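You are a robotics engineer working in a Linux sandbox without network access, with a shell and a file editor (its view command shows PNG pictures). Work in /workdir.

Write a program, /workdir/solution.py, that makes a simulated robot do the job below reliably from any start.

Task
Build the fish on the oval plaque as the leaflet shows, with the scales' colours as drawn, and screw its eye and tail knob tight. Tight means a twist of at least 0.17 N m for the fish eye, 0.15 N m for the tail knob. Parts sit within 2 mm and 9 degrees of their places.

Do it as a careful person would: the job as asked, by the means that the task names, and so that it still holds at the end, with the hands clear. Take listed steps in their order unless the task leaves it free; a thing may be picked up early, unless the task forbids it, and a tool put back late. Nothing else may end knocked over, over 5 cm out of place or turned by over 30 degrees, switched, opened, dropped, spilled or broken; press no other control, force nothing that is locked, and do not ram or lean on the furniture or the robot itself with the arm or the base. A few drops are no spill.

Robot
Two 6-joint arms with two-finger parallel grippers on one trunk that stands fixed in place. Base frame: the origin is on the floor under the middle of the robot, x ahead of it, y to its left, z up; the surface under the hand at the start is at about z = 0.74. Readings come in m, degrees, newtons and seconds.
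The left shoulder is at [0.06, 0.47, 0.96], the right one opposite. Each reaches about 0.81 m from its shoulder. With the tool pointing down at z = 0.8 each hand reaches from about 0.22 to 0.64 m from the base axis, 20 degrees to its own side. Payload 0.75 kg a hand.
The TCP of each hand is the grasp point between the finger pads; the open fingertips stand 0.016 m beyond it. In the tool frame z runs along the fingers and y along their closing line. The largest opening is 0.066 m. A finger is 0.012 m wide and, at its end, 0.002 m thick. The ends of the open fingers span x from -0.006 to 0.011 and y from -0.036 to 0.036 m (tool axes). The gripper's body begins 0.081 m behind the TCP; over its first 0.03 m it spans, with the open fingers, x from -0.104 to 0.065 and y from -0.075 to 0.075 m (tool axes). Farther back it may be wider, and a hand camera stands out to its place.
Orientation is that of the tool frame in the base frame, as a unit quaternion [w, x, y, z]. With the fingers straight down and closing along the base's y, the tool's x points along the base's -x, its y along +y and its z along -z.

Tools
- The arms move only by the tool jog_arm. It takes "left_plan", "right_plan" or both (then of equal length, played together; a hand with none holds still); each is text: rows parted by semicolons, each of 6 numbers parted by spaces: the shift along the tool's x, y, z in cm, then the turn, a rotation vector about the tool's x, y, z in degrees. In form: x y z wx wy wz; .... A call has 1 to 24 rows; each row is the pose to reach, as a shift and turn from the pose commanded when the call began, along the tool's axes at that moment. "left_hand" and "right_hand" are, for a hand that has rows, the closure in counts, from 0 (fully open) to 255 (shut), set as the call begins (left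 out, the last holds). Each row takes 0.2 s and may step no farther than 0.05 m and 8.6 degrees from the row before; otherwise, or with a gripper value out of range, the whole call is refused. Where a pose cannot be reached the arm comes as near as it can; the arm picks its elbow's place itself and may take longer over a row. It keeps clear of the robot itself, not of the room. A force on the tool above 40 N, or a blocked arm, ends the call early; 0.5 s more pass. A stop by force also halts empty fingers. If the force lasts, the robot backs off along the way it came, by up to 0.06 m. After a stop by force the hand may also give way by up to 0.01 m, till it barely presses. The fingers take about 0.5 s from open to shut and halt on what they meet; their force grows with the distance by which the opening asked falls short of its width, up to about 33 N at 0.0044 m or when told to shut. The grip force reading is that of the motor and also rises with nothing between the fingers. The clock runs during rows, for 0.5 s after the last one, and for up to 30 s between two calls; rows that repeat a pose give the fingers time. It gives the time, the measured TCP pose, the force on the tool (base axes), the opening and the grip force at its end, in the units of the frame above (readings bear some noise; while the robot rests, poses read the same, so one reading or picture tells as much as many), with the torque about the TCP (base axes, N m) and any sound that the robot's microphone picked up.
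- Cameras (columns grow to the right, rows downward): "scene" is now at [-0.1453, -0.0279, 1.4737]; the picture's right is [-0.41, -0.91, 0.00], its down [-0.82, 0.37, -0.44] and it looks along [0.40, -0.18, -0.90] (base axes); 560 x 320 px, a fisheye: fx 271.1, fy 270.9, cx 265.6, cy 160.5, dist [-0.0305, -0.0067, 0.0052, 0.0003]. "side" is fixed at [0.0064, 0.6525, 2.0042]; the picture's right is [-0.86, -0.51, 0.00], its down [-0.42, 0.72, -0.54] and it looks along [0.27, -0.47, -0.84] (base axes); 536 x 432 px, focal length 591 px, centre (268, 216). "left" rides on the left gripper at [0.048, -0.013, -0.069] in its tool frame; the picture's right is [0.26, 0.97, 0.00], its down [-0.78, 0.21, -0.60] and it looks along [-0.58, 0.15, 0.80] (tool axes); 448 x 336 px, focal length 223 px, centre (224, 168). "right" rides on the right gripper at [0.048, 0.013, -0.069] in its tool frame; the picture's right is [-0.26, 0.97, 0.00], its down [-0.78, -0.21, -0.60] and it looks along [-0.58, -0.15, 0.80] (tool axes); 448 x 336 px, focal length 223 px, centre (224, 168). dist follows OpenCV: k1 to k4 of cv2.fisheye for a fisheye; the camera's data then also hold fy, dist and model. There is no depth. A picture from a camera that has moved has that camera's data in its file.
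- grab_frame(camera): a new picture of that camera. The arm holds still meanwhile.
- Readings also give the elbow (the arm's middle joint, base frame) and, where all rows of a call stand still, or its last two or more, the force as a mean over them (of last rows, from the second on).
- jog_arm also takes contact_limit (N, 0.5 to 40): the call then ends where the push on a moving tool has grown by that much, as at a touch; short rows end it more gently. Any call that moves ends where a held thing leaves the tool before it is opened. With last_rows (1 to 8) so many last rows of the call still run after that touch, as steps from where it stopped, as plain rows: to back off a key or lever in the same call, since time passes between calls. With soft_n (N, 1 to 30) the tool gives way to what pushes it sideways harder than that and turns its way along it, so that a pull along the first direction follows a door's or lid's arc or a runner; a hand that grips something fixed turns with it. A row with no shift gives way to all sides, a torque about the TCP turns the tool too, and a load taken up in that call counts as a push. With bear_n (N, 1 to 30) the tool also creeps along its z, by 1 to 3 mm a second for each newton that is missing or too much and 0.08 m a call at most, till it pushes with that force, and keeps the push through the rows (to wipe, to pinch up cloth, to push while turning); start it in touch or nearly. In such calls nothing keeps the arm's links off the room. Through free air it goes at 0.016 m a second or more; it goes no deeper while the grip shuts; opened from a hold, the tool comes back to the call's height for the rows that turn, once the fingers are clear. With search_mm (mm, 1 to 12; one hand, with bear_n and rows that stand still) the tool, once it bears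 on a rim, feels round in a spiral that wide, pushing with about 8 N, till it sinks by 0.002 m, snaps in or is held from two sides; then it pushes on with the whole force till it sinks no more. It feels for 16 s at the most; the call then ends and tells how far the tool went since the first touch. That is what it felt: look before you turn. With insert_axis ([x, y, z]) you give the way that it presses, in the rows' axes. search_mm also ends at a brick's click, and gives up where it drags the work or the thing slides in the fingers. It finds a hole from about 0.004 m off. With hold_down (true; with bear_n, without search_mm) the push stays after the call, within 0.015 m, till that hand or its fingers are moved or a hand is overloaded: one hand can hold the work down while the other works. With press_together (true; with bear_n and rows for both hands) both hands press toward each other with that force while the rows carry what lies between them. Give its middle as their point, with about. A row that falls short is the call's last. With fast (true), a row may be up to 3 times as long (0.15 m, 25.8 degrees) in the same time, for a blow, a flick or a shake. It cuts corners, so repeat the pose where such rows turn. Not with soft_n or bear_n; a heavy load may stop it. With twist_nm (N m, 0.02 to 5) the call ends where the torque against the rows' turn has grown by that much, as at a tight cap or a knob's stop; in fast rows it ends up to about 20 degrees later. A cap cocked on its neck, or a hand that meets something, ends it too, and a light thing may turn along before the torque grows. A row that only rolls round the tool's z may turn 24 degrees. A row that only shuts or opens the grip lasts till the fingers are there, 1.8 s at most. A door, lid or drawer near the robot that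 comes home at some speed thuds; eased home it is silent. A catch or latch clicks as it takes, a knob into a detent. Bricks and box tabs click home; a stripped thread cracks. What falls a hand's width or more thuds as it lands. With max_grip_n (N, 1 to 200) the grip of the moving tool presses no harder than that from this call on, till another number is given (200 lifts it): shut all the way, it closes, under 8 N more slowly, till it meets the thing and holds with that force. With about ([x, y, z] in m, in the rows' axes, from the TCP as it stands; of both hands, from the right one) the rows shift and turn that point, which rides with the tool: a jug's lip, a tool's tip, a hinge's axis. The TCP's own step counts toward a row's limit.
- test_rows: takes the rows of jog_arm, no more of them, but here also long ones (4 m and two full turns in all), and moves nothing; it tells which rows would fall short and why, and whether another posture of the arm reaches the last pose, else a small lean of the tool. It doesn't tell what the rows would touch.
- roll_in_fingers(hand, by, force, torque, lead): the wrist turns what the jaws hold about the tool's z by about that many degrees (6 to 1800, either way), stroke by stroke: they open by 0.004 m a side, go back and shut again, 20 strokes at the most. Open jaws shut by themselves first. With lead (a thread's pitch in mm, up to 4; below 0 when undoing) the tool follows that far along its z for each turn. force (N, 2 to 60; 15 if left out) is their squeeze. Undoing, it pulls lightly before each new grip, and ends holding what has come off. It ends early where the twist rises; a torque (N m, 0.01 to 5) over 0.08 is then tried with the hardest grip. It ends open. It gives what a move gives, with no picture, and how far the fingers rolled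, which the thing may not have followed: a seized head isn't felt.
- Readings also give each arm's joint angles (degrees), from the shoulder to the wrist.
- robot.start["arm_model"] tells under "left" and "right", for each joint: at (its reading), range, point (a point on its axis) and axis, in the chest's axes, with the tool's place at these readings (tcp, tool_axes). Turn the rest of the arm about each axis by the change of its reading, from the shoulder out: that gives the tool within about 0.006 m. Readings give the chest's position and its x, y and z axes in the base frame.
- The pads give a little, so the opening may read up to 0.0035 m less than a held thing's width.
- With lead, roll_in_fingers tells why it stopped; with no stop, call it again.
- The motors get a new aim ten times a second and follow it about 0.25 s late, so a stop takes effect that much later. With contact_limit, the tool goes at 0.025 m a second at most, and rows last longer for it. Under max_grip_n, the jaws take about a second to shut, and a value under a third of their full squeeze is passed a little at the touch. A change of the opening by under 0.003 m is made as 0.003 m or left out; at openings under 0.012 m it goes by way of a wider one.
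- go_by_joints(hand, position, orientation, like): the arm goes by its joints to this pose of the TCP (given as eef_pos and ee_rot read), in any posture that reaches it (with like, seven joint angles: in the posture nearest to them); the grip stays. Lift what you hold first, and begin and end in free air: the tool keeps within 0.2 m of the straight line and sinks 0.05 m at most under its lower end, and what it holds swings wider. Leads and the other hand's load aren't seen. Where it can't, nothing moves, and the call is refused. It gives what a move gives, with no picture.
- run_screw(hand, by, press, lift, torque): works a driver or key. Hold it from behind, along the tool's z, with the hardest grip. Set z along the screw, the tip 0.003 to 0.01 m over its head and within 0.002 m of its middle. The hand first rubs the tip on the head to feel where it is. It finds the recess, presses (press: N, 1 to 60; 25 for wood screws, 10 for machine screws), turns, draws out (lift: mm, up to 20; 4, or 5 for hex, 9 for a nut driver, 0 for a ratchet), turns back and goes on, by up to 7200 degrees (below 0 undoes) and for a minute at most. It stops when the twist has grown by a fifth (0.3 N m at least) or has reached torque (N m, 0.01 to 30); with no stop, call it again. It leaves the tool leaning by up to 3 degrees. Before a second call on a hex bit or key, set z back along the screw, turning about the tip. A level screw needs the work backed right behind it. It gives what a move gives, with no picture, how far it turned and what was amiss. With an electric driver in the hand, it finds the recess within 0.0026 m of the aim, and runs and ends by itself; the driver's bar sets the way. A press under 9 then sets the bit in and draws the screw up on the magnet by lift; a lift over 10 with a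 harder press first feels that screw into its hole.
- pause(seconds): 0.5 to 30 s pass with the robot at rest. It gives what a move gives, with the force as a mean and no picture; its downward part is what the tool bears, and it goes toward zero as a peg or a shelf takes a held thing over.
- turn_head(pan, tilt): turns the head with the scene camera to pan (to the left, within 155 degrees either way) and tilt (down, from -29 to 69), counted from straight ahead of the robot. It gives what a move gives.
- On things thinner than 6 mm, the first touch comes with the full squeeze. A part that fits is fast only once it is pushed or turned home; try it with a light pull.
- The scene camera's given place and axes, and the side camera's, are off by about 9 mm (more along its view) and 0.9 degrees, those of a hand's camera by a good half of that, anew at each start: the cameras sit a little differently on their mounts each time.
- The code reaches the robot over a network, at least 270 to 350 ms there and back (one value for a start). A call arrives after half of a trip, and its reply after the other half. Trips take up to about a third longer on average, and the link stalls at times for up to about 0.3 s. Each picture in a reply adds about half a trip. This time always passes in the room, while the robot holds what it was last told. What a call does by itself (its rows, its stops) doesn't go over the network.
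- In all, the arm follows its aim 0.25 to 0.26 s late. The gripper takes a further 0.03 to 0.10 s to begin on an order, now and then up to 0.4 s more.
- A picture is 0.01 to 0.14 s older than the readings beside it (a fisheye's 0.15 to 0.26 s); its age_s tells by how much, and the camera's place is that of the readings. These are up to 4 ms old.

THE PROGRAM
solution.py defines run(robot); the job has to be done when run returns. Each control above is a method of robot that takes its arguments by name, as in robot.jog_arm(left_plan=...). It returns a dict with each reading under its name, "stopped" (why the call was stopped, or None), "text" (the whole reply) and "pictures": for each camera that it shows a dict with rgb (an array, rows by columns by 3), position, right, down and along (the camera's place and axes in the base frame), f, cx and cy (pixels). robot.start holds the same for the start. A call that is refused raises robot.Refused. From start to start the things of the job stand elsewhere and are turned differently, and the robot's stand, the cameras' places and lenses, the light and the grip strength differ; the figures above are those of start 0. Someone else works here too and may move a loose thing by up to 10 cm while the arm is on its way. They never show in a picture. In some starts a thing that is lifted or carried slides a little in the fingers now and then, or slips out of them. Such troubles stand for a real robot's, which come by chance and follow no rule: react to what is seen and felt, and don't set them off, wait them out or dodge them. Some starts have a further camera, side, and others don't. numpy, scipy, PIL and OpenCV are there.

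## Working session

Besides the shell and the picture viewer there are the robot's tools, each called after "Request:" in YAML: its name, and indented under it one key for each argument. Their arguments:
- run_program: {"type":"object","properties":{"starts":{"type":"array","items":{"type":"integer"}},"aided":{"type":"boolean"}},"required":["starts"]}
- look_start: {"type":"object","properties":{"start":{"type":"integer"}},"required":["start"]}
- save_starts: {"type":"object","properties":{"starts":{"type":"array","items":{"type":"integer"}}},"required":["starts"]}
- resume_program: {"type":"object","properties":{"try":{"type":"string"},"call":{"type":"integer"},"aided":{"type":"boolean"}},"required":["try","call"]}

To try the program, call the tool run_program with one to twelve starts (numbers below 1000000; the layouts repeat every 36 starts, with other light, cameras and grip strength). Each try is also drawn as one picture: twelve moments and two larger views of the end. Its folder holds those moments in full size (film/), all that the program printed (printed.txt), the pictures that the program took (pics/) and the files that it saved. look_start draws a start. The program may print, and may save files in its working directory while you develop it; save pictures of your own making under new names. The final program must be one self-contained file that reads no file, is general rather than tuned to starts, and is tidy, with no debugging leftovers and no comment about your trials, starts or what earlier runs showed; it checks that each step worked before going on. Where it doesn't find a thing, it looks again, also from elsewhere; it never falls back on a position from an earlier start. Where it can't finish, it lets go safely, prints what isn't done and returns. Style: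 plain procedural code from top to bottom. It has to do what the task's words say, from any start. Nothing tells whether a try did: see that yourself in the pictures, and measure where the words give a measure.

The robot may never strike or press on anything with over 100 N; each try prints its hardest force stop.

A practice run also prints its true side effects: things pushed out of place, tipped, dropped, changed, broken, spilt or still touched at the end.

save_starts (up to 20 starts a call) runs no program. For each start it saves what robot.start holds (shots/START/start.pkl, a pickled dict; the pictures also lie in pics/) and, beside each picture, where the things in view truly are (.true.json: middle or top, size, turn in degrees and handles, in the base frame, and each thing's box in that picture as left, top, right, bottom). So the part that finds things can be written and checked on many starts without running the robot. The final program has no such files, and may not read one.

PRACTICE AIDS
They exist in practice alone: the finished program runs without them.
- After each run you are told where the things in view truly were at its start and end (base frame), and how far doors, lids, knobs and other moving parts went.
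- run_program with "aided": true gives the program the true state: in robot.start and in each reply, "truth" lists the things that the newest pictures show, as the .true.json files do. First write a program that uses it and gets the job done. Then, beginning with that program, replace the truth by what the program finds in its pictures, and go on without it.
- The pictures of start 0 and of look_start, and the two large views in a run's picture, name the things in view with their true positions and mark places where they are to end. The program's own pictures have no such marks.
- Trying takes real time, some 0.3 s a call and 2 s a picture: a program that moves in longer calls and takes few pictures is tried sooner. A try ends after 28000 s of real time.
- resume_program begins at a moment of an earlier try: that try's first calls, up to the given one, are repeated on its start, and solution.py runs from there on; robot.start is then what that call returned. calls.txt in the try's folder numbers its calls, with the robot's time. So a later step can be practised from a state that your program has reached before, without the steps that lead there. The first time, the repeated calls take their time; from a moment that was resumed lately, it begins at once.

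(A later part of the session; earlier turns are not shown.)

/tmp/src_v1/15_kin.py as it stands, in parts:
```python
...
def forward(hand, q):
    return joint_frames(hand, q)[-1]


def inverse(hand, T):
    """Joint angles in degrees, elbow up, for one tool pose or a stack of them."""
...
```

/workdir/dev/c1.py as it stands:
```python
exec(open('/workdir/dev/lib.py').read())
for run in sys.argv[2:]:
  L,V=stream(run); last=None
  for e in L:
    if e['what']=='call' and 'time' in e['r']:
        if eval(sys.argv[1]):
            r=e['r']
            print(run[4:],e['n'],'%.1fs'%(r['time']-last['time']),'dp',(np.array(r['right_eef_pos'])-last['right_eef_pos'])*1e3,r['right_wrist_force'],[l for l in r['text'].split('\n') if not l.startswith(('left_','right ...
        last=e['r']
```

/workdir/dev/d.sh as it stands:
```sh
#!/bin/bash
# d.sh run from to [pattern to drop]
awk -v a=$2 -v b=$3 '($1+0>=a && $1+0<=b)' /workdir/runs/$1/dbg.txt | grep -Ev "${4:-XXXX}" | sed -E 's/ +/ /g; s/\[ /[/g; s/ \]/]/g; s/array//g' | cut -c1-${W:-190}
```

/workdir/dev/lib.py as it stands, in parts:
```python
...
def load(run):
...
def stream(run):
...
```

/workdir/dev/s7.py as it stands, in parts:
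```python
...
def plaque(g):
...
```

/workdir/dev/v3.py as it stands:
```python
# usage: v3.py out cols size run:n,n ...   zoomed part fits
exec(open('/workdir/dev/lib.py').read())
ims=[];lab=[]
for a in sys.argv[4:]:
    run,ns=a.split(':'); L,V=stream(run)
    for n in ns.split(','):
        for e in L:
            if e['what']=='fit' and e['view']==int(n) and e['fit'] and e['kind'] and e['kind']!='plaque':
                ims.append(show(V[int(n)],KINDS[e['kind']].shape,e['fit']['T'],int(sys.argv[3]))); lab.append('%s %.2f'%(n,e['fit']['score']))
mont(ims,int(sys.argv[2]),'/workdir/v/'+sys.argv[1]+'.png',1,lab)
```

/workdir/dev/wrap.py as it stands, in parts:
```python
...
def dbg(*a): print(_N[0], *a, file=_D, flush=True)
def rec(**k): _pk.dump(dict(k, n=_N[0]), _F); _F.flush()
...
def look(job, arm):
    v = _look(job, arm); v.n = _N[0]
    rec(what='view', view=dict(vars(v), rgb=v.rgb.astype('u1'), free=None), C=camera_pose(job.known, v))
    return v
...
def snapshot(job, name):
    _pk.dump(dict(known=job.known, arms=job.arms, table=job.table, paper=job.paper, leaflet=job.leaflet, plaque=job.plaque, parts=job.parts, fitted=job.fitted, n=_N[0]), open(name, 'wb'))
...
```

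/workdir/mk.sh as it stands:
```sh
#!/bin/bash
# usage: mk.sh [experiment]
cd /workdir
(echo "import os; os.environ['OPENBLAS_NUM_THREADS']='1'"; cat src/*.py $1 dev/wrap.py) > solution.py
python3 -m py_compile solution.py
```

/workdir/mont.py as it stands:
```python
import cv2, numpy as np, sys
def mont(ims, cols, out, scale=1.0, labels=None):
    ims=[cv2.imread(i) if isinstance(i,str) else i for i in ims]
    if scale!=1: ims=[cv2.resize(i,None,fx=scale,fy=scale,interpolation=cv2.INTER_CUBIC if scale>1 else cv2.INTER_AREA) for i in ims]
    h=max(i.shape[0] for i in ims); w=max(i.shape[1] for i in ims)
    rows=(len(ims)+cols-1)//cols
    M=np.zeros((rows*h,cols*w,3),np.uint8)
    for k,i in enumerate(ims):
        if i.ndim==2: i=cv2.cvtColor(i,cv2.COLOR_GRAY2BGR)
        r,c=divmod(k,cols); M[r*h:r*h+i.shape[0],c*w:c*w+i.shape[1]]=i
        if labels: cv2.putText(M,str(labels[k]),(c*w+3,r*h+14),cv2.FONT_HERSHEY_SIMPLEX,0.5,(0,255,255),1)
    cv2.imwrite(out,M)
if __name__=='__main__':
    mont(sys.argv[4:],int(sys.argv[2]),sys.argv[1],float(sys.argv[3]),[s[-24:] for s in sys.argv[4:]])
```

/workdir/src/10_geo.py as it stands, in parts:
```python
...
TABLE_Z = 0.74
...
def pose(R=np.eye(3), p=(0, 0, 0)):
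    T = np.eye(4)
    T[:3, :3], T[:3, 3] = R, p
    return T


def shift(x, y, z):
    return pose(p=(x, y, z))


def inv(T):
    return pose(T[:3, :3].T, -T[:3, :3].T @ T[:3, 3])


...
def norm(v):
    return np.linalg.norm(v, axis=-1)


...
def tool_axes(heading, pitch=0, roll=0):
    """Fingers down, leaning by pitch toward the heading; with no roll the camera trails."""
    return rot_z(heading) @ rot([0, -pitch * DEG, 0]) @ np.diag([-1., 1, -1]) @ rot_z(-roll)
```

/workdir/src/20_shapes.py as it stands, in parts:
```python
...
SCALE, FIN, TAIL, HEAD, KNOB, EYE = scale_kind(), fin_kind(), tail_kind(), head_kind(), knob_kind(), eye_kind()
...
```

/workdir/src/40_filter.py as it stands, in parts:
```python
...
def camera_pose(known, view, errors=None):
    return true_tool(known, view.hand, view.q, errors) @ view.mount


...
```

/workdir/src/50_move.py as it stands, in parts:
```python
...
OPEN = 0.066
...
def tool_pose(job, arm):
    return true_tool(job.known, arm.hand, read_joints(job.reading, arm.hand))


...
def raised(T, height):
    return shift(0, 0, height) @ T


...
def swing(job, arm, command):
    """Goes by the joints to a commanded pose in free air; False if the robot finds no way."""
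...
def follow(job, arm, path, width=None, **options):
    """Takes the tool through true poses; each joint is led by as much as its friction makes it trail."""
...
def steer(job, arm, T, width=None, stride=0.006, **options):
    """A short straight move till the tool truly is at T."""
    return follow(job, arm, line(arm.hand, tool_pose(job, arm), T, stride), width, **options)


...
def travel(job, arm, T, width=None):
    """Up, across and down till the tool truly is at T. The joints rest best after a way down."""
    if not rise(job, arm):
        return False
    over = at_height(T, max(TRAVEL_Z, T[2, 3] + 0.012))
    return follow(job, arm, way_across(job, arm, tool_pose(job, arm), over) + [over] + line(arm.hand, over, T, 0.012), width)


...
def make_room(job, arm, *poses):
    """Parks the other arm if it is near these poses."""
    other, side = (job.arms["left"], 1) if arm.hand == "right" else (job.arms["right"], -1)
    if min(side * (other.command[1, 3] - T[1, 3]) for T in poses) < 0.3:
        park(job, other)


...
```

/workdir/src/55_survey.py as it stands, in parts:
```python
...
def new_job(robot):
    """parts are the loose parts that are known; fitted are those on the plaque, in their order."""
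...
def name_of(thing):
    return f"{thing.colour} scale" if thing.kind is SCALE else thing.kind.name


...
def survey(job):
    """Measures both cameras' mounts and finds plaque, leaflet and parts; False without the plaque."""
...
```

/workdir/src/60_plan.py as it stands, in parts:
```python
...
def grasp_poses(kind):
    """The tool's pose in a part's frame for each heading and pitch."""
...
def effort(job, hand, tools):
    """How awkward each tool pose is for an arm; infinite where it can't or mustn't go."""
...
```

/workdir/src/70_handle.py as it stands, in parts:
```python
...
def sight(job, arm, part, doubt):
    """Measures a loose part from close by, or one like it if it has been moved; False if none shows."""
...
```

View /workdir/v/a.png

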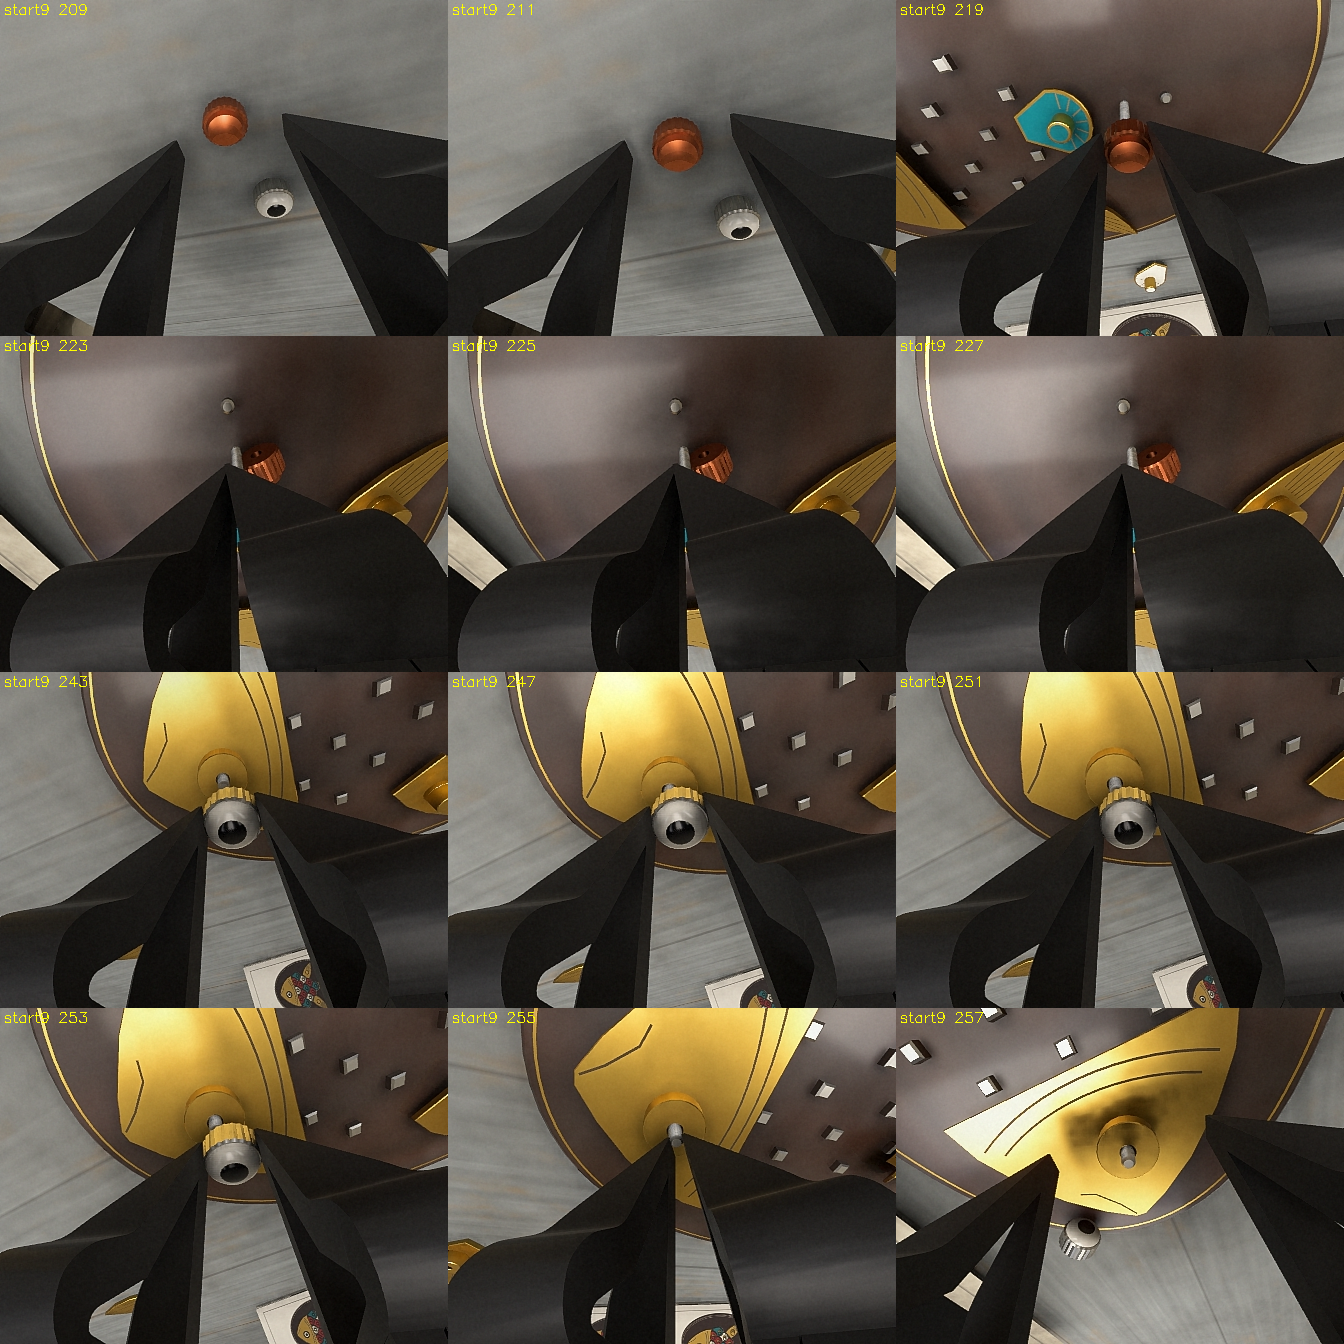

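```bash
cd /workdir && cat dev/shapes.py; cat > dev/v4.py <<'E'
# usage: v4.py out cols size kind run...   zoomed crops of all fits of a kind
exec(open('/workdir/dev/lib.py').read())
ims=[];lab=[]
for run in sys.argv[5:]:
    L,V=stream(run); done=set()
    for e in L[::-1]:
        if e['what']=='fit' and e['fit'] and e['kind']==sys.argv[4] and e['view'] not in done and norm(e['fit']['T'][:3,3])<.17:
            done.add(e['view']); print(run,e['view'],e['who'],'%.2f'%e['fit']['score'],'%.0f'%(norm(e['fit']['T'][:3,3])*1e3),end='; ')
E
python3 dev/v4.py a 1 1 'tail knob' 012_start1 012_start13 012_start5 012_start9 | sed 's/012_start//g'; echo; python3 dev/v4.py a 1 1 'eye' 012_start1 012_start13 012_start5 012_start9 | sed 's/012_start//g'
```

```text
import sys; sys.path.insert(0,'/workdir/dev'); sys.path.insert(0,'/workdir')
import os; os.environ['OMP_NUM_THREADS']='1'; os.environ['OPENBLAS_NUM_THREADS']='1'
import pickle, time
exec(open('/workdir/src/10_geo.py').read()); exec(open('/workdir/src/30_fit.py').read())
from mont import mont
np.set_printoptions(suppress=True,linewidth=200,precision=2)
def circle(r,x=0,y=0,n=24):
    a=np.arange(n)*2*np.pi/n; return np.c_[x+r*np.cos(a),y+r*np.sin(a)]
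def at(o,z,slope=0):
    o=np.array(o,float); return np.c_[o,z-slope*o[:,0]]
def face(label,o,z,slope=0): return [(label,at(o,z,slope),False)]
def wall(label,o,z0,z1,slope=0): return [(label,np.r_[at(o,z0,slope),at(o,z1,slope)],True)]
def stroke(label,pts,w,z,slope=0):
    out=[]; pts=np.array(pts,float)
    for a,b in zip(pts,pts[1:]):
        n=(b-a)[::-1]*[1,-1]*w/2/norm(b-a); out+=face(label,[a+n,b+n,b-n,a-n],z,slope)
    return out
def make_shape(faces):
    ends=np.cumsum([len(f[1]) for f in faces]); starts=np.r_[0,ends[:-1]]; P=np.concatenate([f[1] for f in faces])*MM
    return Record(points=P,starts=starts,faces=[(f[0],slice(a,b),f[2]) for f,a,b in zip(faces,starts,ends)],labels=max(f[0] for f in faces),radius=norm(P[:,:2]).max())
def polar(r,a): return np.array([r*np.cos(a*DEG),r*np.sin(a*DEG)]).T
def scale(g):
    def outline(w):
        a=np.linspace(g.a0,360-g.a0,13)
        return np.r_[polar(1,a)*[g.rx-w,g.ry-w]+[g.cx,0],[[g.xe-w,-g.ye+w*.6],[g.xe-w,g.ye-w*.6]]]
    s=g.sl/20
    f=wall(1,outline(0),g.z0-g.t,g.z0,s)+face(2,outline(0),g.z0,s)+face(3,outline(g.w),g.z0,s)
    for k in range(-3,4): f+=stroke(4,[polar(g.r1,180+k*g.da),polar(g.r2,180+k*g.db)*[1,g.ey/15]],.4,g.z0,s)
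    f+=[(5,np.r_[at(circle(g.rk),g.z0,s),at(circle(g.rk),g.h-g.ch)],True)]+face(6,circle(g.rk),g.h-g.ch)+face(7,circle(g.rc),g.h)
    return make_shape(f)
G0={}
G0['scale']=dict(a0=90,rx=17,ry=19.5,cx=0,xe=26,ye=7,w=1.3,z0=9,sl=3,t=1.5,r1=9,r2=15.5,da=24,db=24,ey=17,rk=6.3,h=21,ch=.8,rc=4.7)
def mkview(p,free=None,soft=.6):
    rgb=p['rgb'].astype('f4')
    if free is None: free=~grow(cv2.morphologyEx((blur(rgb.max(2),1)<60).astype('u1'),cv2.MORPH_OPEN,np.ones((13,13))),4)
    return Record(rgb=rgb,f=p['f'],centre=np.array([p['cx'],p['cy']])-.5,free=free,softness=soft,C=from_axes([p['right'],p['down'],p['along']],p['position']))
def show(view,shape,T,size=200):
    u=project(view,apply(T,shape.points)); c=(u.min(0)+u.max(0))/2; r=max((u.max(0)-u.min(0)).max()/2+6,10); r=min(r,260); z=size/(2*r); corner=c-r
    im=cv2.warpAffine(view.rgb,np.array([[z,0,(.5-corner[0])*z-.5],[0,z,(.5-corner[1])*z-.5]]),(size,size),flags=cv2.INTER_CUBIC).clip(0,255).astype('u1')[...,::-1].copy()
    l=paint(view,shape,T,corner,(size,size),z); e=(l!=np.roll(l,1,0))|(l!=np.roll(l,1,1)); o=im.copy(); o[e]=o[e]*.4+np.array([255,0,255])*.6
    return np.vstack([im,o])
def shapefit(fn,g,views,Ts,fixed=(),levels=((1,1.5),(1,1.),(1,.8),(1,.8)),sig=(.003,.003,.0015,.012,.012,.1),T0s=None,its=2,soft=True):
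    g=dict(g); ks=[k for k in g if k not in fixed]; T0s=T0s or list(Ts); prior=np.diag(1/np.array(sig)**2)
    for step,fine in levels:
      for it in range(its):
        sh=fn(Record(**g)); hs=[2. if k[0] in'ad' else .35 for k in ks]
        alt=[(fn(Record(**dict(g,**{k:g[k]+h}))),fn(Record(**dict(g,**{k:g[k]-h})))) for k,h in zip(ks,hs)]
        H=np.diag(1/(np.array(hs)*4)**2); b=0; sc=[]; ds=[]
        for i,v in enumerate(views):
            T0=T0s[i]; d=gap(T0,Ts[i]); T0=T0@pose(rot([0,0,d[5]]),[d[0],d[1],0])
            r=fit_shape(v,sh,T0,np.diag(np.array(sig)**2),[(step,fine)],start=Ts[i]); Ts[i]=r.T; sc.append(r.score)
            w=open_window(v,sh,r.T,step,fine,v.free); cv=coverage(v,w,sh,r.T); col,left=tint(w,cv,np.ones(len(w.seen))); m=(left**2).sum(1); W=1/(1+m/(4*m.mean()))
            col,left=tint(w,cv,W); B=detail(w,cv)
            pr=step*norm(r.T[:3,3])/v.f*np.r_[1,1,1,np.ones(3)*1.5/sh.radius]
            J=[detail(w,(coverage(v,w,sh,r.T@nudge(d))-coverage(v,w,sh,r.T@nudge(-d)))@col)/(2*d.sum()) for d in np.diag(pr)]
            J+=[detail(w,(coverage(v,w,a,r.T)-coverage(v,w,c,r.T))@col)/(2*h) for (a,c),h in zip(alt,hs)]
            Pm=np.linalg.solve(B.T*W@B+1e-3*np.eye(B.shape[1]),B.T*W)
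            J=np.array([(j-B@(Pm@j)).ravel() for j in J],float); JW=J*np.repeat(W,3)/(40*fine**2*(W*m).mean())
            A=JW@J.T; c=JW@left.ravel(); A[:6,:6]+=prior; c[:6]-=prior@r.x
            K=A[6:,:6]@np.linalg.inv(A[:6,:6]); H+=A[6:,6:]-K@A[:6,6:]; b=b+c[6:]-K@c[:6]
        d=np.linalg.solve(H,b)
        for k,x in zip(ks,d): g[k]+=x
      print(step,fine,'score %.3f min %.2f'%(np.mean(sc),min(sc)),' '.join('%s=%.2f'%(k,g[k]) for k in g),flush=True)
    print('sd',dict(zip(ks,np.sqrt(np.diag(np.linalg.inv(H))).round(2).tolist())))
    return g,Ts
exec(open('/workdir/src/15_kin.py').read()); exec(open('/workdir/src/35_fingers.py').read())
def load(run):
    L=pickle.load(open('/workdir/runs/'+run+'/log.pkl','rb')); out=[]
    for h in HANDS:
        p=L[0]['r']['pictures'][h]; X=inv(forward(h,read_joints(L[0]['r'],h)))@mkview(p).C; vs=[]
        for i,e in enumerate(L):
            if h in e['r'].get('pictures',{}):
                v=mkview(e['r']['pictures'][h],free=0); v.width=e['last'][h+'_width']; v.tag=e['tag']; v.i=i; v.hand=h; v.q=inverse(h,v.C@inv(X)); v.truth=e['r'].get('truth'); v.run=run
                if e['last'][h+'_joint angles'][5]>0: vs.append(v)
        M=fit_mount([v for v in vs if v.width>.065],X)
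        for v in vs: v.mount=M; v.free=~finger_mask(v,M); v.C=forward(h,v.q)@M
        out+=vs
    return out
exec(open('/workdir/src/40_filter.py').read())
GRID=[(-46,0),(-23,20),(-23,-20),(0,40),(0,0),(0,-40),(23,60),(23,20),(23,-20),(23,-60),(46,40),(46,0),(46,-40)]
def oval(a,b,x): return circle(1,n=96)*[a,b]+[x,0]
def plaque(g):
    f=face(1,oval(g.ra+g.rw,g.rb+g.rw,g.cx),g.rz)+face(0,oval(g.ra-g.rw,g.rb-g.rw,g.cx),g.rz)
    for x,y,a in[(x*g.px/46,y,0) for x,y in GRID]+[(g.fx,g.fy,g.a1),(g.gx,g.gy,g.a2)]:
        sq=polar(2**.5,a+np.array([45,135,225,315]))
        f+=wall(2,sq*g.s+[x,y],g.z0,g.z1)+face(3,sq*g.s+[x,y],g.z1)+face(4,sq*g.s2+[x,y],g.z2)
    for x,y,r,z in((g.tpx,g.tpy,g.pr,g.tpz),(g.hpx,g.hpy,g.pr,g.hpz),(g.tx,g.ty,g.sr,g.tz),(g.hx,g.hy,g.sr,g.hz)):
        f+=[(5,np.r_[at(circle(r,x,y,12),g.z0),at(circle(r,x,y,12),z-2),at(circle(r*.55,x,y,12),z)],True)]
    return make_shape(f)
def board(g):
    return make_shape(wall(1,oval(174,124,g.cx),0,g.z0)+face(2,oval(g.ra+g.rw,g.rb+g.rw,g.cx),g.rz)+face(3,oval(g.ra-g.rw,g.rb-g.rw,g.cx),g.rz)+sum([face(4,circle(3.3,x,y,8),g.z2) for x,y in GRID+[(g.fx,g.fy),(g.gx,g.gy)]],[]))
G0['plaque']=dict(ra=169,rb=119,rw=.9,cx=-12,rz=16,px=46,fx=-34,fy=64.5,a1=40,gx=-34,gy=-64.5,a2=-40,s=3,s2=2.3,z0=15.5,z1=20,z2=21,tpx=-108,tpy=0,pr=2.7,tpz=24,hpx=116,hpy=-8,hpz=24,tx=-82,ty=0,sr=2.8,tz=42,hx=93,hy=8,hz=48)
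def plate(g,n,sym=True):
    h=np.array([[getattr(g,'x%d'%i),getattr(g,'y%d'%i,0)] for i in range(n)])
    return np.r_[h,h[-2::-1]*[1,-1]] if sym else h
def boss(g,hole):
    return wall(4,circle(g.rk),g.z0,g.h-g.ch)+face(5,circle(g.rk),g.h-g.ch)+face(6,circle(g.rc),g.h)+(face(7,circle(g.rh),g.h) if hole else [])
def lines(g,n): return sum([stroke(3,np.array([[getattr(g,c+str(i),0) for c in cs] for cs in('pq','uv')])*[1,s],.3,g.z0) for i in range(n) for s in(1,-1)],[])
def fin(g):
    o=plate(g,5); return make_shape(wall(1,o,g.z0-g.t,g.z0)+face(2,o,g.z0)+lines(g,3)+boss(g,0))
def tail(g):
    o=plate(g,8); return make_shape(face(1,o,g.z0-g.t)+face(2,o,g.z0)+lines(g,4)+face(8,circle(g.rp,g.xp),g.z0)+boss(g,1))
def bow(x0,x1,y,cy):
    t=np.linspace(-1,1,9); return np.c_[x0+(x1-x0)*t*t,cy+y*t]
def head(g):
    o=plate(g,12,0); return make_shape(wall(1,o,g.z0-g.t,g.z0)+face(2,o,g.z0)+stroke(3,bow(g.b0,g.b1,g.b2,g.cy),.4,g.z0)+stroke(3,bow(g.c0,g.c1,g.c2,g.cy),.4,g.z0)+stroke(3,[[getattr(g,'m%d'%i),getattr(g,'n%d'%i)] for i in range(4)],.4,g.z0)+boss(g,1))
def pts(a,b,P): return {k+str(i):float(v) for i,p in enumerate(P) for k,v in zip((a,b),p) if v!=0}
G0['fin']=dict(**pts('x','y',[(-25,16),(-4,18),(16.5,14.3),(37,7),(51,0)]),**pts('p','q',[(11,0),(11,4),(11,8)]),**pts('u','v',[(47,0),(36,5),(26,9.7)]),z0=3,t=3,rk=8,rc=7.3,h=18,ch=.7)
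G0['tail']=dict(**pts('x','y',[(24.5,11),(-7,18),(-27,38),(-52,51),(-79.5,58),(-69,31),(-55,11),(-40,0)]),**pts('p','q',[(-17.5,22),(-19,16.5),(-25,13.5),(-31,9.5)]),**pts('u','v',[(-52,47),(-74,53),(-66,36),(-58,22)]),z0=3,t=3,rk=11.5,rc=11,h=16,ch=.5,rh=3.3,rp=3.4,xp=-26)
hp=lambda P:((np.array(P)-[421,346])*[1,-1]/4)@rot_z(-11.2)[:2,:2]
G0['head']=dict(**pts('x','y',hp([(320,88),(384,116),(462,172),(527,256),(577,345),(598,408),(596,430),(545,478),(465,541),(378,584),(287,611),(217,608)])),**pts('m','n',hp([(586,428),(545,443),(488,471),(471,498)])),b0=-34,b1=-21,b2=56.5,c0=-26.7,c1=-15.7,c2=48.5,cy=-8.5,z0=16,t=2.5,rk=14,rc=13.4,h=24,ch=.5,rh=3.4)
def ring3(r,z,x=0): return at(circle(r,x),z)
def knob(g):
    return make_shape(wall(1,circle(g.r),g.z0,g.z1)+face(2,circle(g.r),g.z1)+wall(3,circle(g.r2),g.z2,g.z3)+[(4,np.r_[ring3(g.r3,g.z3),ring3(g.r3*.5,g.z4)],True)])
def eye(g):
    return make_shape(wall(1,circle(g.r),g.z0,g.z1)+face(2,circle(g.r),g.z1)+[(3,np.r_[ring3(g.r2,g.z2),ring3(g.r3,g.z3),ring3(g.r4,g.z4)],True)]+face(4,circle(g.rp,g.xp),g.zp))
G0['knob']=dict(r=10,z0=.5,z1=12,r2=8.3,z2=13,r3=7.8,z3=15.5,z4=17)
G0['eye']=dict(r=11,z0=.5,z1=12,r2=10.3,z2=13,r3=8.8,z3=17,r4=5,z4=20,rp=5.2,xp=1,zp=20)
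if os.path.exists('/workdir/dev/g.pkl'): G0.update(pickle.load(open('/workdir/dev/g.pkl','rb')))
def keep(name,g):
    d=pickle.load(open('/workdir/dev/g.pkl','rb')) if os.path.exists('/workdir/dev/g.pkl') else {}
    d[name]=g; pickle.dump(d,open('/workdir/dev/g.pkl','wb'))
def SH(name): return globals()[name](Record(**G0[name]))
def shapestep(fn,g,obs,fixed,step,fine):
    """obs: (view,T0,spread,T)"""
    g=dict(g); ks=[k for k in g if k not in fixed]; sh=fn(Record(**g)); hs=[3. if k[0] in'ad' else .45 for k in ks]
    alt=[(fn(Record(**dict(g,**{k:g[k]+h}))),fn(Record(**dict(g,**{k:g[k]-h})))) for k,h in zip(ks,hs)]
    H=np.diag(1/(np.array(hs)*3)**2); b=0; sc=[]
    for o in obs:
        v=o.v; r=fit_shape(v,sh,o.T0,o.spread,[(step,fine)],start=o.T)
        if r is None: continue
        o.T=r.T; sc.append(r.score); o.score=r.score
        if r.score<.4: continue
        w=open_window(v,sh,r.T,step,fine,v.free); B=drawn(v,w,coverage(v,w,sh,r.T)); col,gl,left=tint(w,B,np.ones(len(w.seen),'f4')); m=(left**2).sum(1); W=1/(1+m/(4*m.mean()))
        col,gl,left=tint(w,B,W); B=B*gl
        pr=step*norm(r.T[:3,3])/v.f*np.r_[1,1,1,np.ones(3)*1.5/sh.radius]
        J=[drawn(v,w,(coverage(v,w,sh,r.T@nudge(d))-coverage(v,w,sh,r.T@nudge(-d)))@col)/(2*d.sum()) for d in np.diag(pr)]
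        J+=[drawn(v,w,(coverage(v,w,a,r.T)-coverage(v,w,c,r.T))@col)/(2*h) for (a,c),h in zip(alt,hs)]
        Pm=np.linalg.solve(B.T*W@B+1e-2*np.eye(B.shape[1]),B.T*W)
        J=np.array([(j*gl-B@(Pm@(j*gl))).ravel() for j in J],float); JW=J*np.repeat(W,3)/(40*fine**2*(W*m).mean())
        prior=np.linalg.inv(o.spread); A=JW@J.T; c=JW@left.ravel(); A[:6,:6]+=prior; c[:6]-=prior@r.x
        K=A[6:,:6]@np.linalg.inv(A[:6,:6]); H+=A[6:,6:]-K@A[:6,6:]; b=b+c[6:]-K@c[:6]
    for k,x in zip(ks,np.linalg.solve(H,b)): g[k]+=float(x)
    return g,sc,dict(zip(ks,np.sqrt(np.diag(np.linalg.inv(H))).round(2).tolist()))
def gstr(g): return ' '.join('%s=%.2f'%(k,g[k]) for k in g)
1 310 track_part 0.52 169; 1 256 track_part 0.59 169; 1 254 track_part 0.54 168; 1 252 track_part 0.58 167; 13 191 is_seated 0.13 148; 13 177 measure_load 0.23 105; 13 175 measure_load 0.19 105; 13 173 measure_load 0.10 105; 13 171 measure_load 0.06 105; 13 169 measure_load 0.10 105; 13 165 track_part 0.59 105; 13 163 track_part 0.67 118; 13 161 track_part 0.64 138; 5 216 is_seated 0.36 151; 5 202 measure_load 0.54 95; 5 200 measure_load 0.60 96; 5 198 measure_load 0.52 96; 5 196 measure_load 0.40 97; 5 194 measure_load 0.37 97; 5 190 track_part 0.62 97; 5 188 track_part 0.67 112; 5 186 track_part 0.62 135; 5 180 track_part 0.54 108; 5 178 track_part 0.65 113; 5 176 track_part 0.57 133; 9 233 is_seated 0.01 151; 9 219 measure_load 0.07 101; 9 217 measure_load 0.06 102; 9 215 measure_load 0.03 102; 9 211 track_part 0.60 101; 9 209 track_part 0.67 114; 9 207 track_part 0.70 134; 
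1 364 track_part 0.84 166; 1 353 track_part 0.88 169; 1 342 track_part 0.86 166; 1 332 track_part 0.83 165; 1 322 track_part 0.81 166; 13 198 track_part 0.60 109; 13 196 track_part 0.72 119; 13 194 track_part 0.80 131; 5 249 is_seated 0.03 117; 5 235 measure_load 0.45 94; 5 233 measure_load 0.44 95; 5 231 measure_load 0.54 95; 5 229 measure_load 0.58 96; 5 227 measure_load 0.71 98; 5 223 track_part 0.74 99; 5 221 track_part 0.80 112; 5 219 track_part 0.84 135; 9 265 is_seated 0.02 135; 9 251 measure_load 0.44 96; 9 249 measure_load 0.57 98; 9 247 measure_load 0.61 99; 9 245 measure_load 0.60 98; 9 243 measure_load 0.56 98; 9 239 track_part 0.77 98; 9 237 track_part 0.82 113; 9 235 track_part 0.87 132; 
```

```bash
cd /workdir && python3 dev/v3.py a 6 250 012_start13:165,175,198 012_start5:190,200,223,227 012_start9:211,219,239,243 012_start1:256
```

```text
(no output)
```

View /workdir/v/a.png

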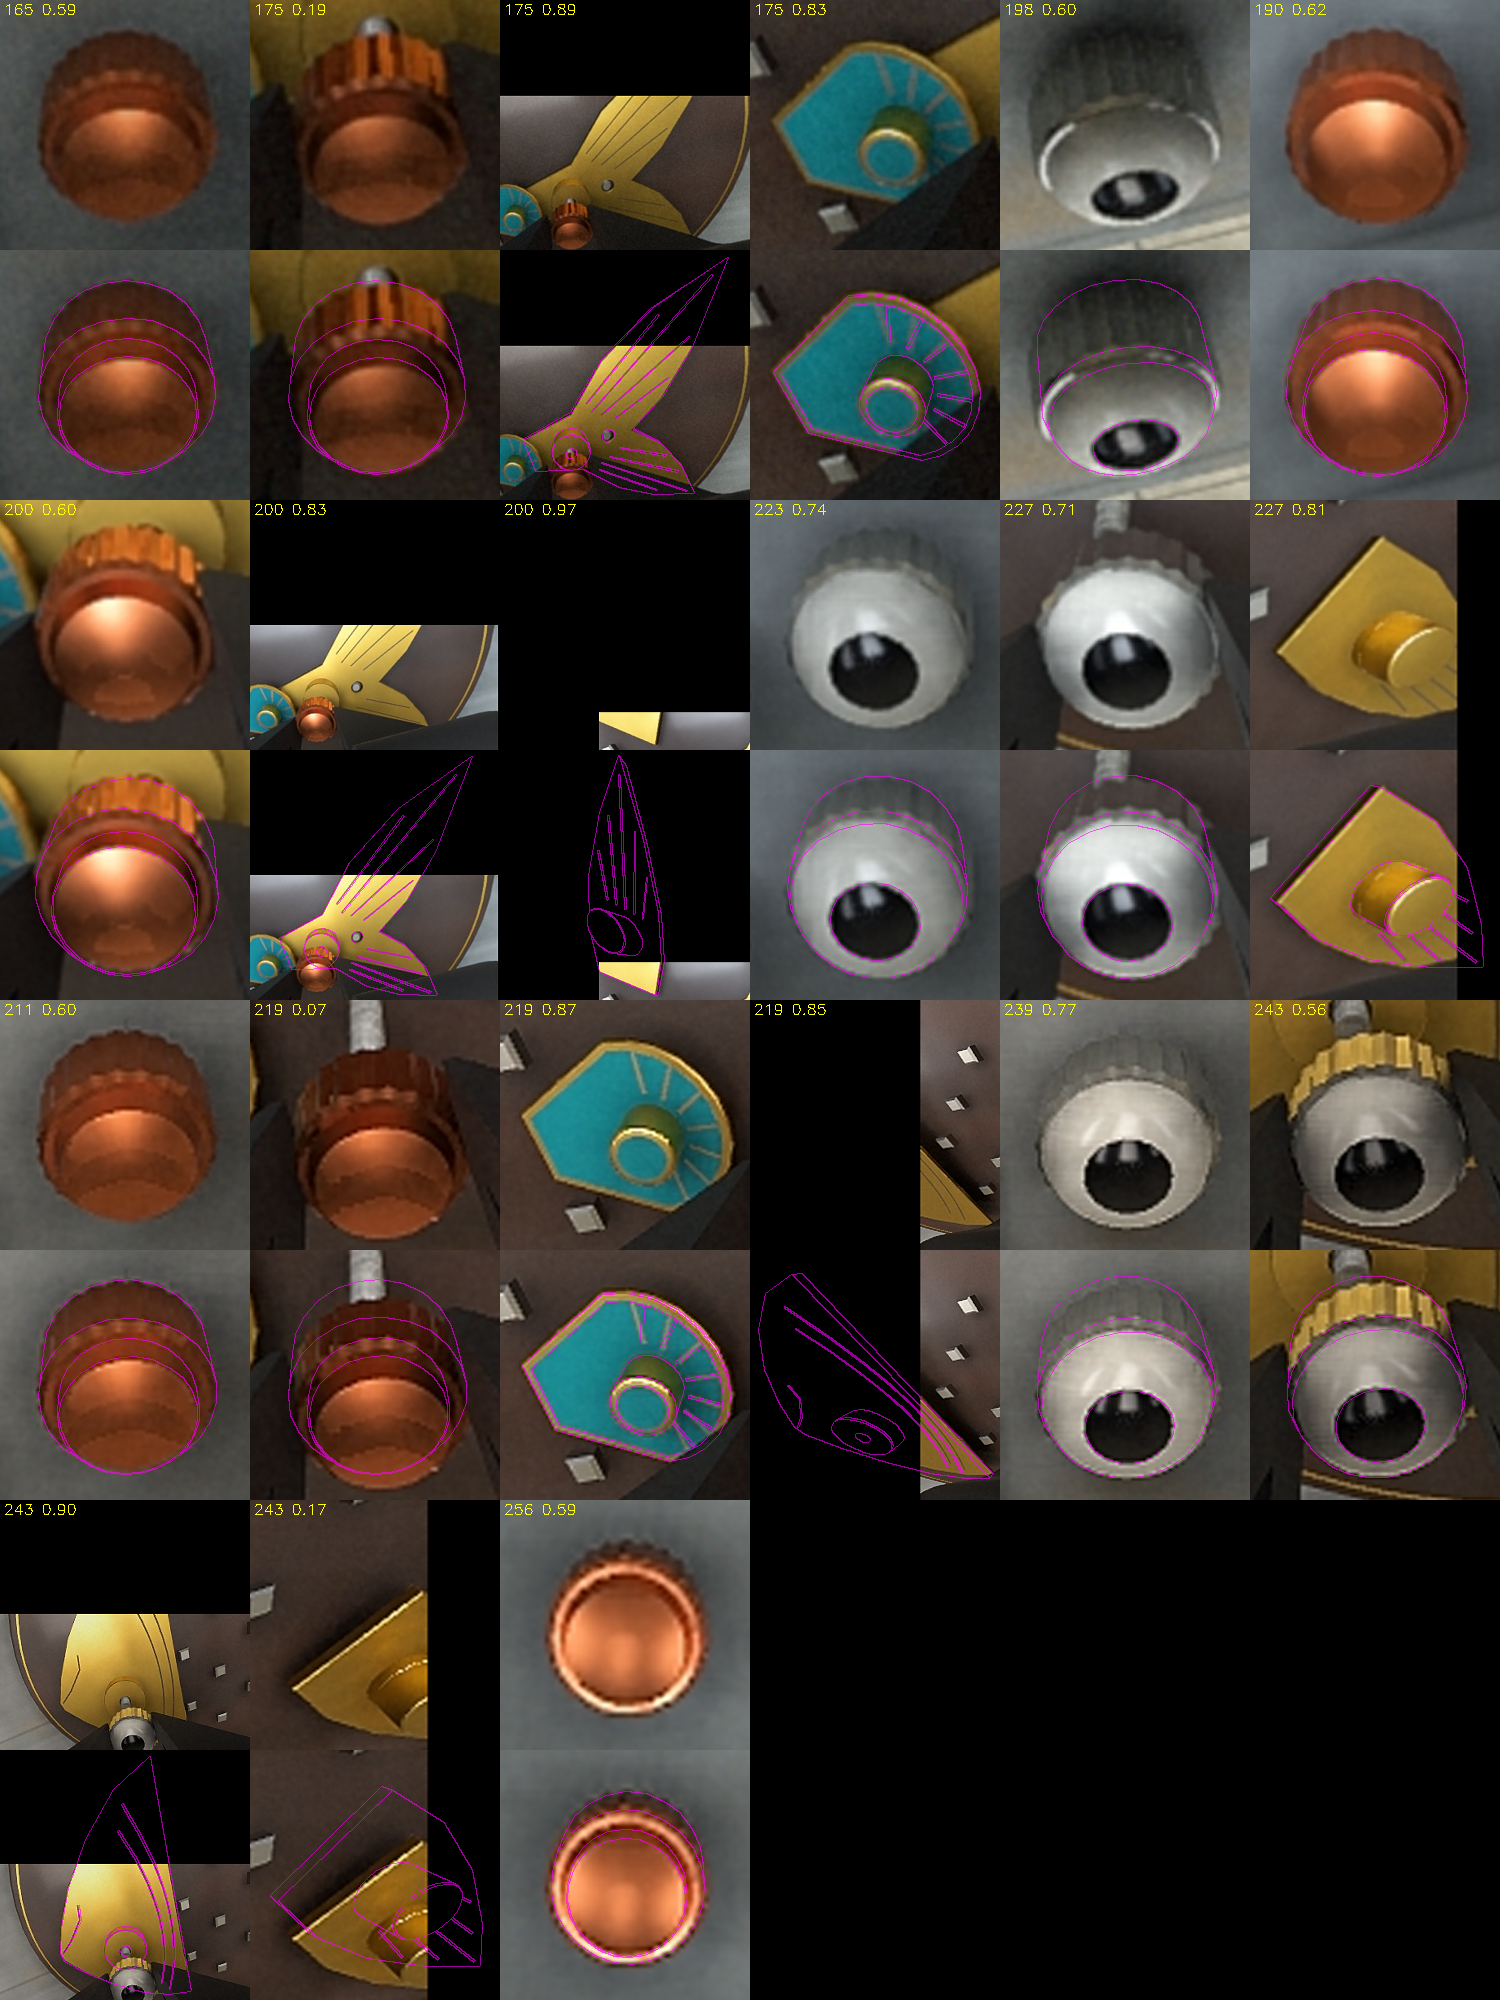

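```bash
cd /workdir && cat > dev/z1.py <<'E'
exec(open('/workdir/dev/lib.py').read())
from collections import defaultdict
R=defaultdict(list)
for run in sys.argv[1:]:
    L,V=stream(run); last=None
    for e in L:
        if e['what']=='fit' and e['who']=='track_part' and e['fit'] and e['fit']['score']>.5 and norm(e['fit']['T'][:3,3])<.145:
            T=V[e['view']].C@e['fit']['T']; last=(e['kind'],(T[2,3]-TABLE_Z)*1e3,T[:2,3])
        if e['what']=='call' and e['k'].get('right_hand')==255 and last:
            R[last[0]].append('%s z%.1f w%.1f'%(run[9:],last[1],e['r']['right_width']*1e3)); last=None
for k in R: print(k,'; '.join(R[k]))
E
python3 dev/z1.py 010_start1 010_start13 012_start1 012_start13 012_start5 012_start9; python3 - <<'E'
import json
print(json.dumps(json.load(open('/workdir/shots/1/pics/000_scene.true.json')))[:900])
E
python3 dev/c1.py "e['name']=='go_by_joints'" 012_start13 | head -8
```

```text
tail 1 z-2.4 w21.8; 13 z2.2 w21.7; 1 z-0.4 w0.0; 1 z-0.4 w0.0; 1 z-0.9 w0.0; 1 z0.0 w0.0; 1 z-0.5 w0.0; 1 z-0.3 w0.0; 13 z1.6 w21.7; 5 z0.4 w21.8; 9 z0.3 w0.0; 9 z1.1 w0.0; 9 z0.5 w0.0; 9 z1.5 w0.0; 9 z0.6 w0.0; 9 z0.8 w0.0
scale 1 z1.0 w11.3; 1 z1.3 w11.5; 1 z1.9 w9.9; 13 z-0.7 w11.7; 5 z0.5 w11.2; 9 z2.5 w26.5; 9 z4.4 w10.5
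fin 1 z0.6 w14.6; 1 z0.8 w14.6; 13 z1.4 w15.0; 5 z-0.4 w14.8; 5 z0.1 w14.8; 9 z1.1 w14.9; 9 z1.4 w14.6
head 1 z-3.6 w0.0; 1 z-2.6 w0.0; 1 z-4.2 w0.0; 1 z-3.2 w0.0; 1 z-2.8 w0.0; 1 z-2.2 w27.6; 13 z-2.5 w0.0; 9 z-3.0 w27.8
tail knob 13 z2.5 w20.1; 5 z0.1 w0.0; 5 z1.9 w19.6; 9 z2.8 w19.4
eye 13 z-1.1 w0.0; 5 z1.1 w22.4; 9 z2.9 w22.4
{"time_s": 0.0, "things": [{"name": "oval plaque", "centre": [0.375, -0.248, 0.764], "size": [0.35, 0.249, 0.048], "yaw": -90.0, "tilt": 0, "foot_top_z": [0.74, 0.788], "box": [214, 145, 311, 208]}, {"name": "fish tail", "centre": [0.531, -0.577, 0.748], "size": [0.104, 0.116, 0.016], "yaw": 68.0, "tilt": 0, "foot_top_z": [0.74, 0.756], "box": [309, 112, 336, 132]}, {"name": "fish fin", "centre": [0.519, -0.732, 0.749], "size": [0.076, 0.036, 0.018], "yaw": 41.0, "tilt": 0, "foot_top_z": [0.74, 0.758], "box": [343, 112, 360, 120]}, {"name": "fish fin", "centre": [0.409, -0.743, 0.749], "size": [0.076, 0.036, 0.018], "yaw": 25.0, "tilt": 0, "foot_top_z": [0.74, 0.758], "box": [360, 126, 376, 138]}, {"name": "teal fish scale", "centre": [0.492, 0.259, 0.75], "size": [0.043, 0.039, 0.021], "yaw": 64.0, "tilt": 0, "foot_top_z": [0.74, 0.761], "box": [117, 188, 128, 198]}, {"name": "red fish Traceback (most recent call last):
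  File "/workdir/dev/c1.py", line 8, in <module>
    print(run[4:],e['n'],'%.1fs'%(r['time']-last['time']),'dp',(np.array(r['right_eef_pos'])-last['right_eef_pos'])*1e3,r['right_wrist_force'],[l for l in r['text'].split('\n') if not l.startswith(('left_','right_','chest','head p','time','stops so'))])
                                            ~~~~^^^^^^^^
TypeError: 'NoneType' object is not subscriptable
```

```bash
cd /workdir && W=200 dev/d.sh 012_start13 165 191 'track_work'; sed -n 170,180p runs/012_start13/calls.txt | cut -c1-150;  W=200 dev/d.sh 012_start5 198 212 'track_work'
```

```text
165 fit track_part 165 tail knob 0.59 strain 0.5 x [0.23 -0.19 -0.89 0.18 -0.56 1.1]
165 sighted [0.44 -0.19 2.6 -0.01 -2.34 1.47] tool off [-1.77 0.84 -2.78 0.23 0.62 1.1]
166 grip 0.0201
169 fit measure_load 169 tail knob 0.10 strain 0.1 x [-0.13 0.08 -0.23 0.62 -0.01 0.]
169 fit track_plaque 169 plaque 0.78 strain 2.0 x [1.71 -0.03 0.26 -0.27 -0.17 0.02]
169 aim True [-0.26 1.69 30.91 0.7 -0.5 0.32] held [1.51 0.03 22.4]
171 fit measure_load 171 tail knob 0.06 strain 1.0 x [0.18 0.93 0.85 2.47 0.04 0.03]
171 fit track_plaque 171 plaque 0.80 strain 2.6 x [0.23 -0.52 0.47 -0.15 -0.04 -0.05]
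171 aim True [0.2 1.27 20.52 0.36 -0.17 0.04] held [1.51 0.03 22.4]
173 fit measure_load 173 tail knob 0.10 strain 1.0 x [0.09 1.2 0.89 1.56 0.03 0.05]
173 fit track_plaque 173 plaque 0.78 strain 0.2 x [0.05 0.04 -0.14 -0.01 -0. -0.01]
173 aim True [0.6 1.31 15.94 0.3 -0.19 0.18] held [1.51 0.03 22.4]
175 fit measure_load 175 tail knob 0.19 strain 1.3 x [0.06 1.36 1. 0.07 -0.12 -0.04]
175 fit track_plaque 175 plaque 0.79 strain 0.9 x [0.3 0.25 0.15 0.01 0.03 0.03]
175 aim True [1.29 0.96 12.38 0.24 -0.23 0.19] held [1.51 0.03 22.4]
177 fit measure_load 177 tail knob 0.23 strain 1.4 x [0.06 1.47 0.98 0.08 -0.13 -0.07]
177 fit track_plaque 177 plaque 0.81 strain 0.7 x [-0.14 -0.1 -0.25 -0.04 0. 0.03]
177 aim True [1.77 0.33 11.11 0.05 -0.3 0.21] held [1.51 0.03 22.4]
178 on stud [0.88 2.49 10.62 0.25 -0.16 0.13] [-3.6, -3.5, 10.6] [-0.22, 0.27, -0.03] 0.0193 36.0]
180 STOPPED roll_in_fingers the grip shut on nothing
180 rolled [8.17 -4.23 1.6 -0.74 0.05 57.15] [1.1, 0.2, 0.7] [-0.15, 0.23, -0.03] 0.0 -21.0]
182 STOPPED roll_in_fingers the jaws are shut, and hold nothing
182 rolled [8.17 -4.23 1.3 -0.73 0.05 57.15] [0.8, 0.0, 1.0] [-0.14, 0.21, -0.06] 0.0 -21.0]
184 STOPPED roll_in_fingers the jaws are shut, and hold nothing
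184 rolled [8.17 -4.34 1.1 -0.75 0.05 57.16] [1.2, 0.6, 1.1] [-0.09, 0.17, -0.01] 0.0 -21.0]
186 STOPPED roll_in_fingers the jaws are shut, and hold nothing
186 rolled [8.26 -4.33 1.2 -0.68 0.05 57.15] [0.0, 0.7, 0.5] [-0.09, 0.17, -0.02] 0.0 -21.0]
191 fit track_plaque 191 plaque 0.73 strain 0.4 x [1.28 -0.49 0.19 -0.11 -0.19 0.15]
191 fit is_seated 191 tail knob 0.13 strain 0.1 x [0.04 -0.29 -0.45 -0.03 0.56 -0.3]
191 RESULT tail knob [0.04 -0.29 -0.45 -0.03 0.56 -0.3] 0.12833038700887578 None
191 ===== eye [0.21 -0.71] right 7.2 q [-49. 23. 128. -17. 42. 149.] [0.29 -0.6] t 358.3
170 306.6 s jog_arm
171 307.0 s grab_frame
172 309.1 s jog_arm
173 309.5 s grab_frame
174 311.4 s jog_arm
175 311.7 s grab_frame
176 313.6 s jog_arm
177 314.1 s grab_frame
178 316.4 s jog_arm
179 316.8 s grab_frame
180 344.6 s roll_in_fingers
198 fit measure_load 198 tail knob 0.52 strain 1.1 x [-0.39 0.2 0.6 0.55 -0.48 0.52]
198 fit track_plaque 198 plaque 0.91 strain 0.8 x [0.22 -0.16 0.1 -0.12 0.01 -0.06]
198 aim True [-0.28 3.36 18.01 1.4 -0.57 0.85] held [4.33 0.46 20.77]
200 fit measure_load 200 tail knob 0.60 strain 0.3 x [-0.17 0.1 0.6 1.1 0.19 -0.34]
200 fit track_plaque 200 plaque 0.90 strain 0.4 x [0.12 0.16 -0.12 0.02 0.02 -0.04]
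200 aim True [2.36 1.68 13.49 1.61 0.02 0.02] held [4.24 0.63 20.17]
202 fit measure_load 202 tail knob 0.54 strain 0.3 x [-0.09 -0.07 0.62 0.53 -0.25 0.63]
202 fit track_plaque 202 plaque 0.91 strain 0.7 x [0.2 0.26 0.26 -0.02 -0.02 0.02]
202 aim True [2.23 1.16 14.14 1.12 -0.51 0.58] held [4.32 0.71 19.55]
203 on stud [-1.39 4.39 13.72 1.1 0.44 0.54] [-4.7, -6.3, 8.9] [-0.16, 0.03, 0.07] 0.0196 50.0]
205 STOPPED roll_in_fingers the grip shut on nothing
205 rolled [1.37 14.95 7.72 0.37 -1.5 -123.72] [1.1, 1.0, 2.4] [-0.1, 0.15, 0.03] 0.0003 174.0]
207 STOPPED roll_in_fingers the jaws are shut, and hold nothing
207 rolled [1.48 14.75 7.41 0.38 -1.54 -123.72] [-0.8, -0.8, 0.4] [-0.02, 0.05, 0.0] 0.0003 174.0]
209 STOPPED roll_in_fingers the jaws are shut, and hold nothing
209 rolled [1.48 14.75 7.21 0.38 -1.55 -123.72] [-0.5, -1.1, 0.9] [-0.01, 0.01, 0.03] 0.0003 174.0]
211 STOPPED roll_in_fingers the jaws are shut, and hold nothing
211 rolled [1.49 14.64 7.01 0.39 -1.58 -123.71] [-1.1, -1.5, 0.1] [0.02, 0.02, 0.02] 0.0003 174.0]
```

```bash
cd /workdir && cat > dev/x4.py <<'E'
def lead(job, arm, T):
    got = []
    global jog
    j, jog = jog, lambda job, arm, commands, width=None: got.extend(commands)
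    follow(job, arm, [T]); jog = j
    return got[-1]
def run(robot):
    job = new_job(robot)
    survey(job); snapshot(job, 'survey.pkl')
    arm = job.arms['right']
    dbg([(name_of(t), t.sightings) for t in job.parts])
    for kind in (KNOB, EYE, FIN, HEAD, TAIL, SCALE):
        parts = [p for p in job.parts if p.kind is kind]
        c = [(effort(job, 'right', raised(p.T, .02) @ grasp_poses(kind))[:, 2].min(), i) for i, p in enumerate(parts)]
        if not c or not np.isfinite(min(c)[0]): continue
        p = parts[min(c)[1]]
        T = pose(tool_axes(0), p.T[:3, 3] * [1, 1, 0] + [0, 0, TABLE_Z + kind.tip_height + .016 + (.012 if kind in (KNOB, EYE, SCALE) else .03)])
        q = inverse('right', T); q[5] = -135; T = forward('right', q)
        make_room(job, arm, T)
        travel(job, arm, T, OPEN)
        sight(job, arm, p, .006)
        q = inverse('right', arm.command)
        for a in (-135, -45, 45, 135):
            q[5] = a; swing(job, arm, forward('right', q))
            v = look(job, arm); rec(what='roll', kind=kind.name, colour=p.colour, view=v.n, T=inv(camera_pose(job.known, v)) @ p.T)
    rng = np.random.default_rng(0)
    C = pose(tool_axes(90), job.plaque.T[:3, 3] + [0, 0, .09])
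    travel(job, arm, C)
    for mode in ('jog', 'swing'):
        E = []
        for i in range(12):
            T = shift(*rng.normal(0, .0015, 2), -.0015 * (i % 6)) @ C
            t = job.reading['time']
            steer(job, arm, T) if mode == 'jog' else swing(job, arm, lead(job, arm, T))
            E.append(np.r_[(tool_pose(job, arm) - T)[:3, 3] * 1e3, job.reading['time'] - t])
        dbg(mode, np.mean(E, 0), np.std(E, 0)); print(mode, np.mean(E, 0), np.std(E, 0))
E
./mk.sh dev/x4.py
```

```text
(no output)
```

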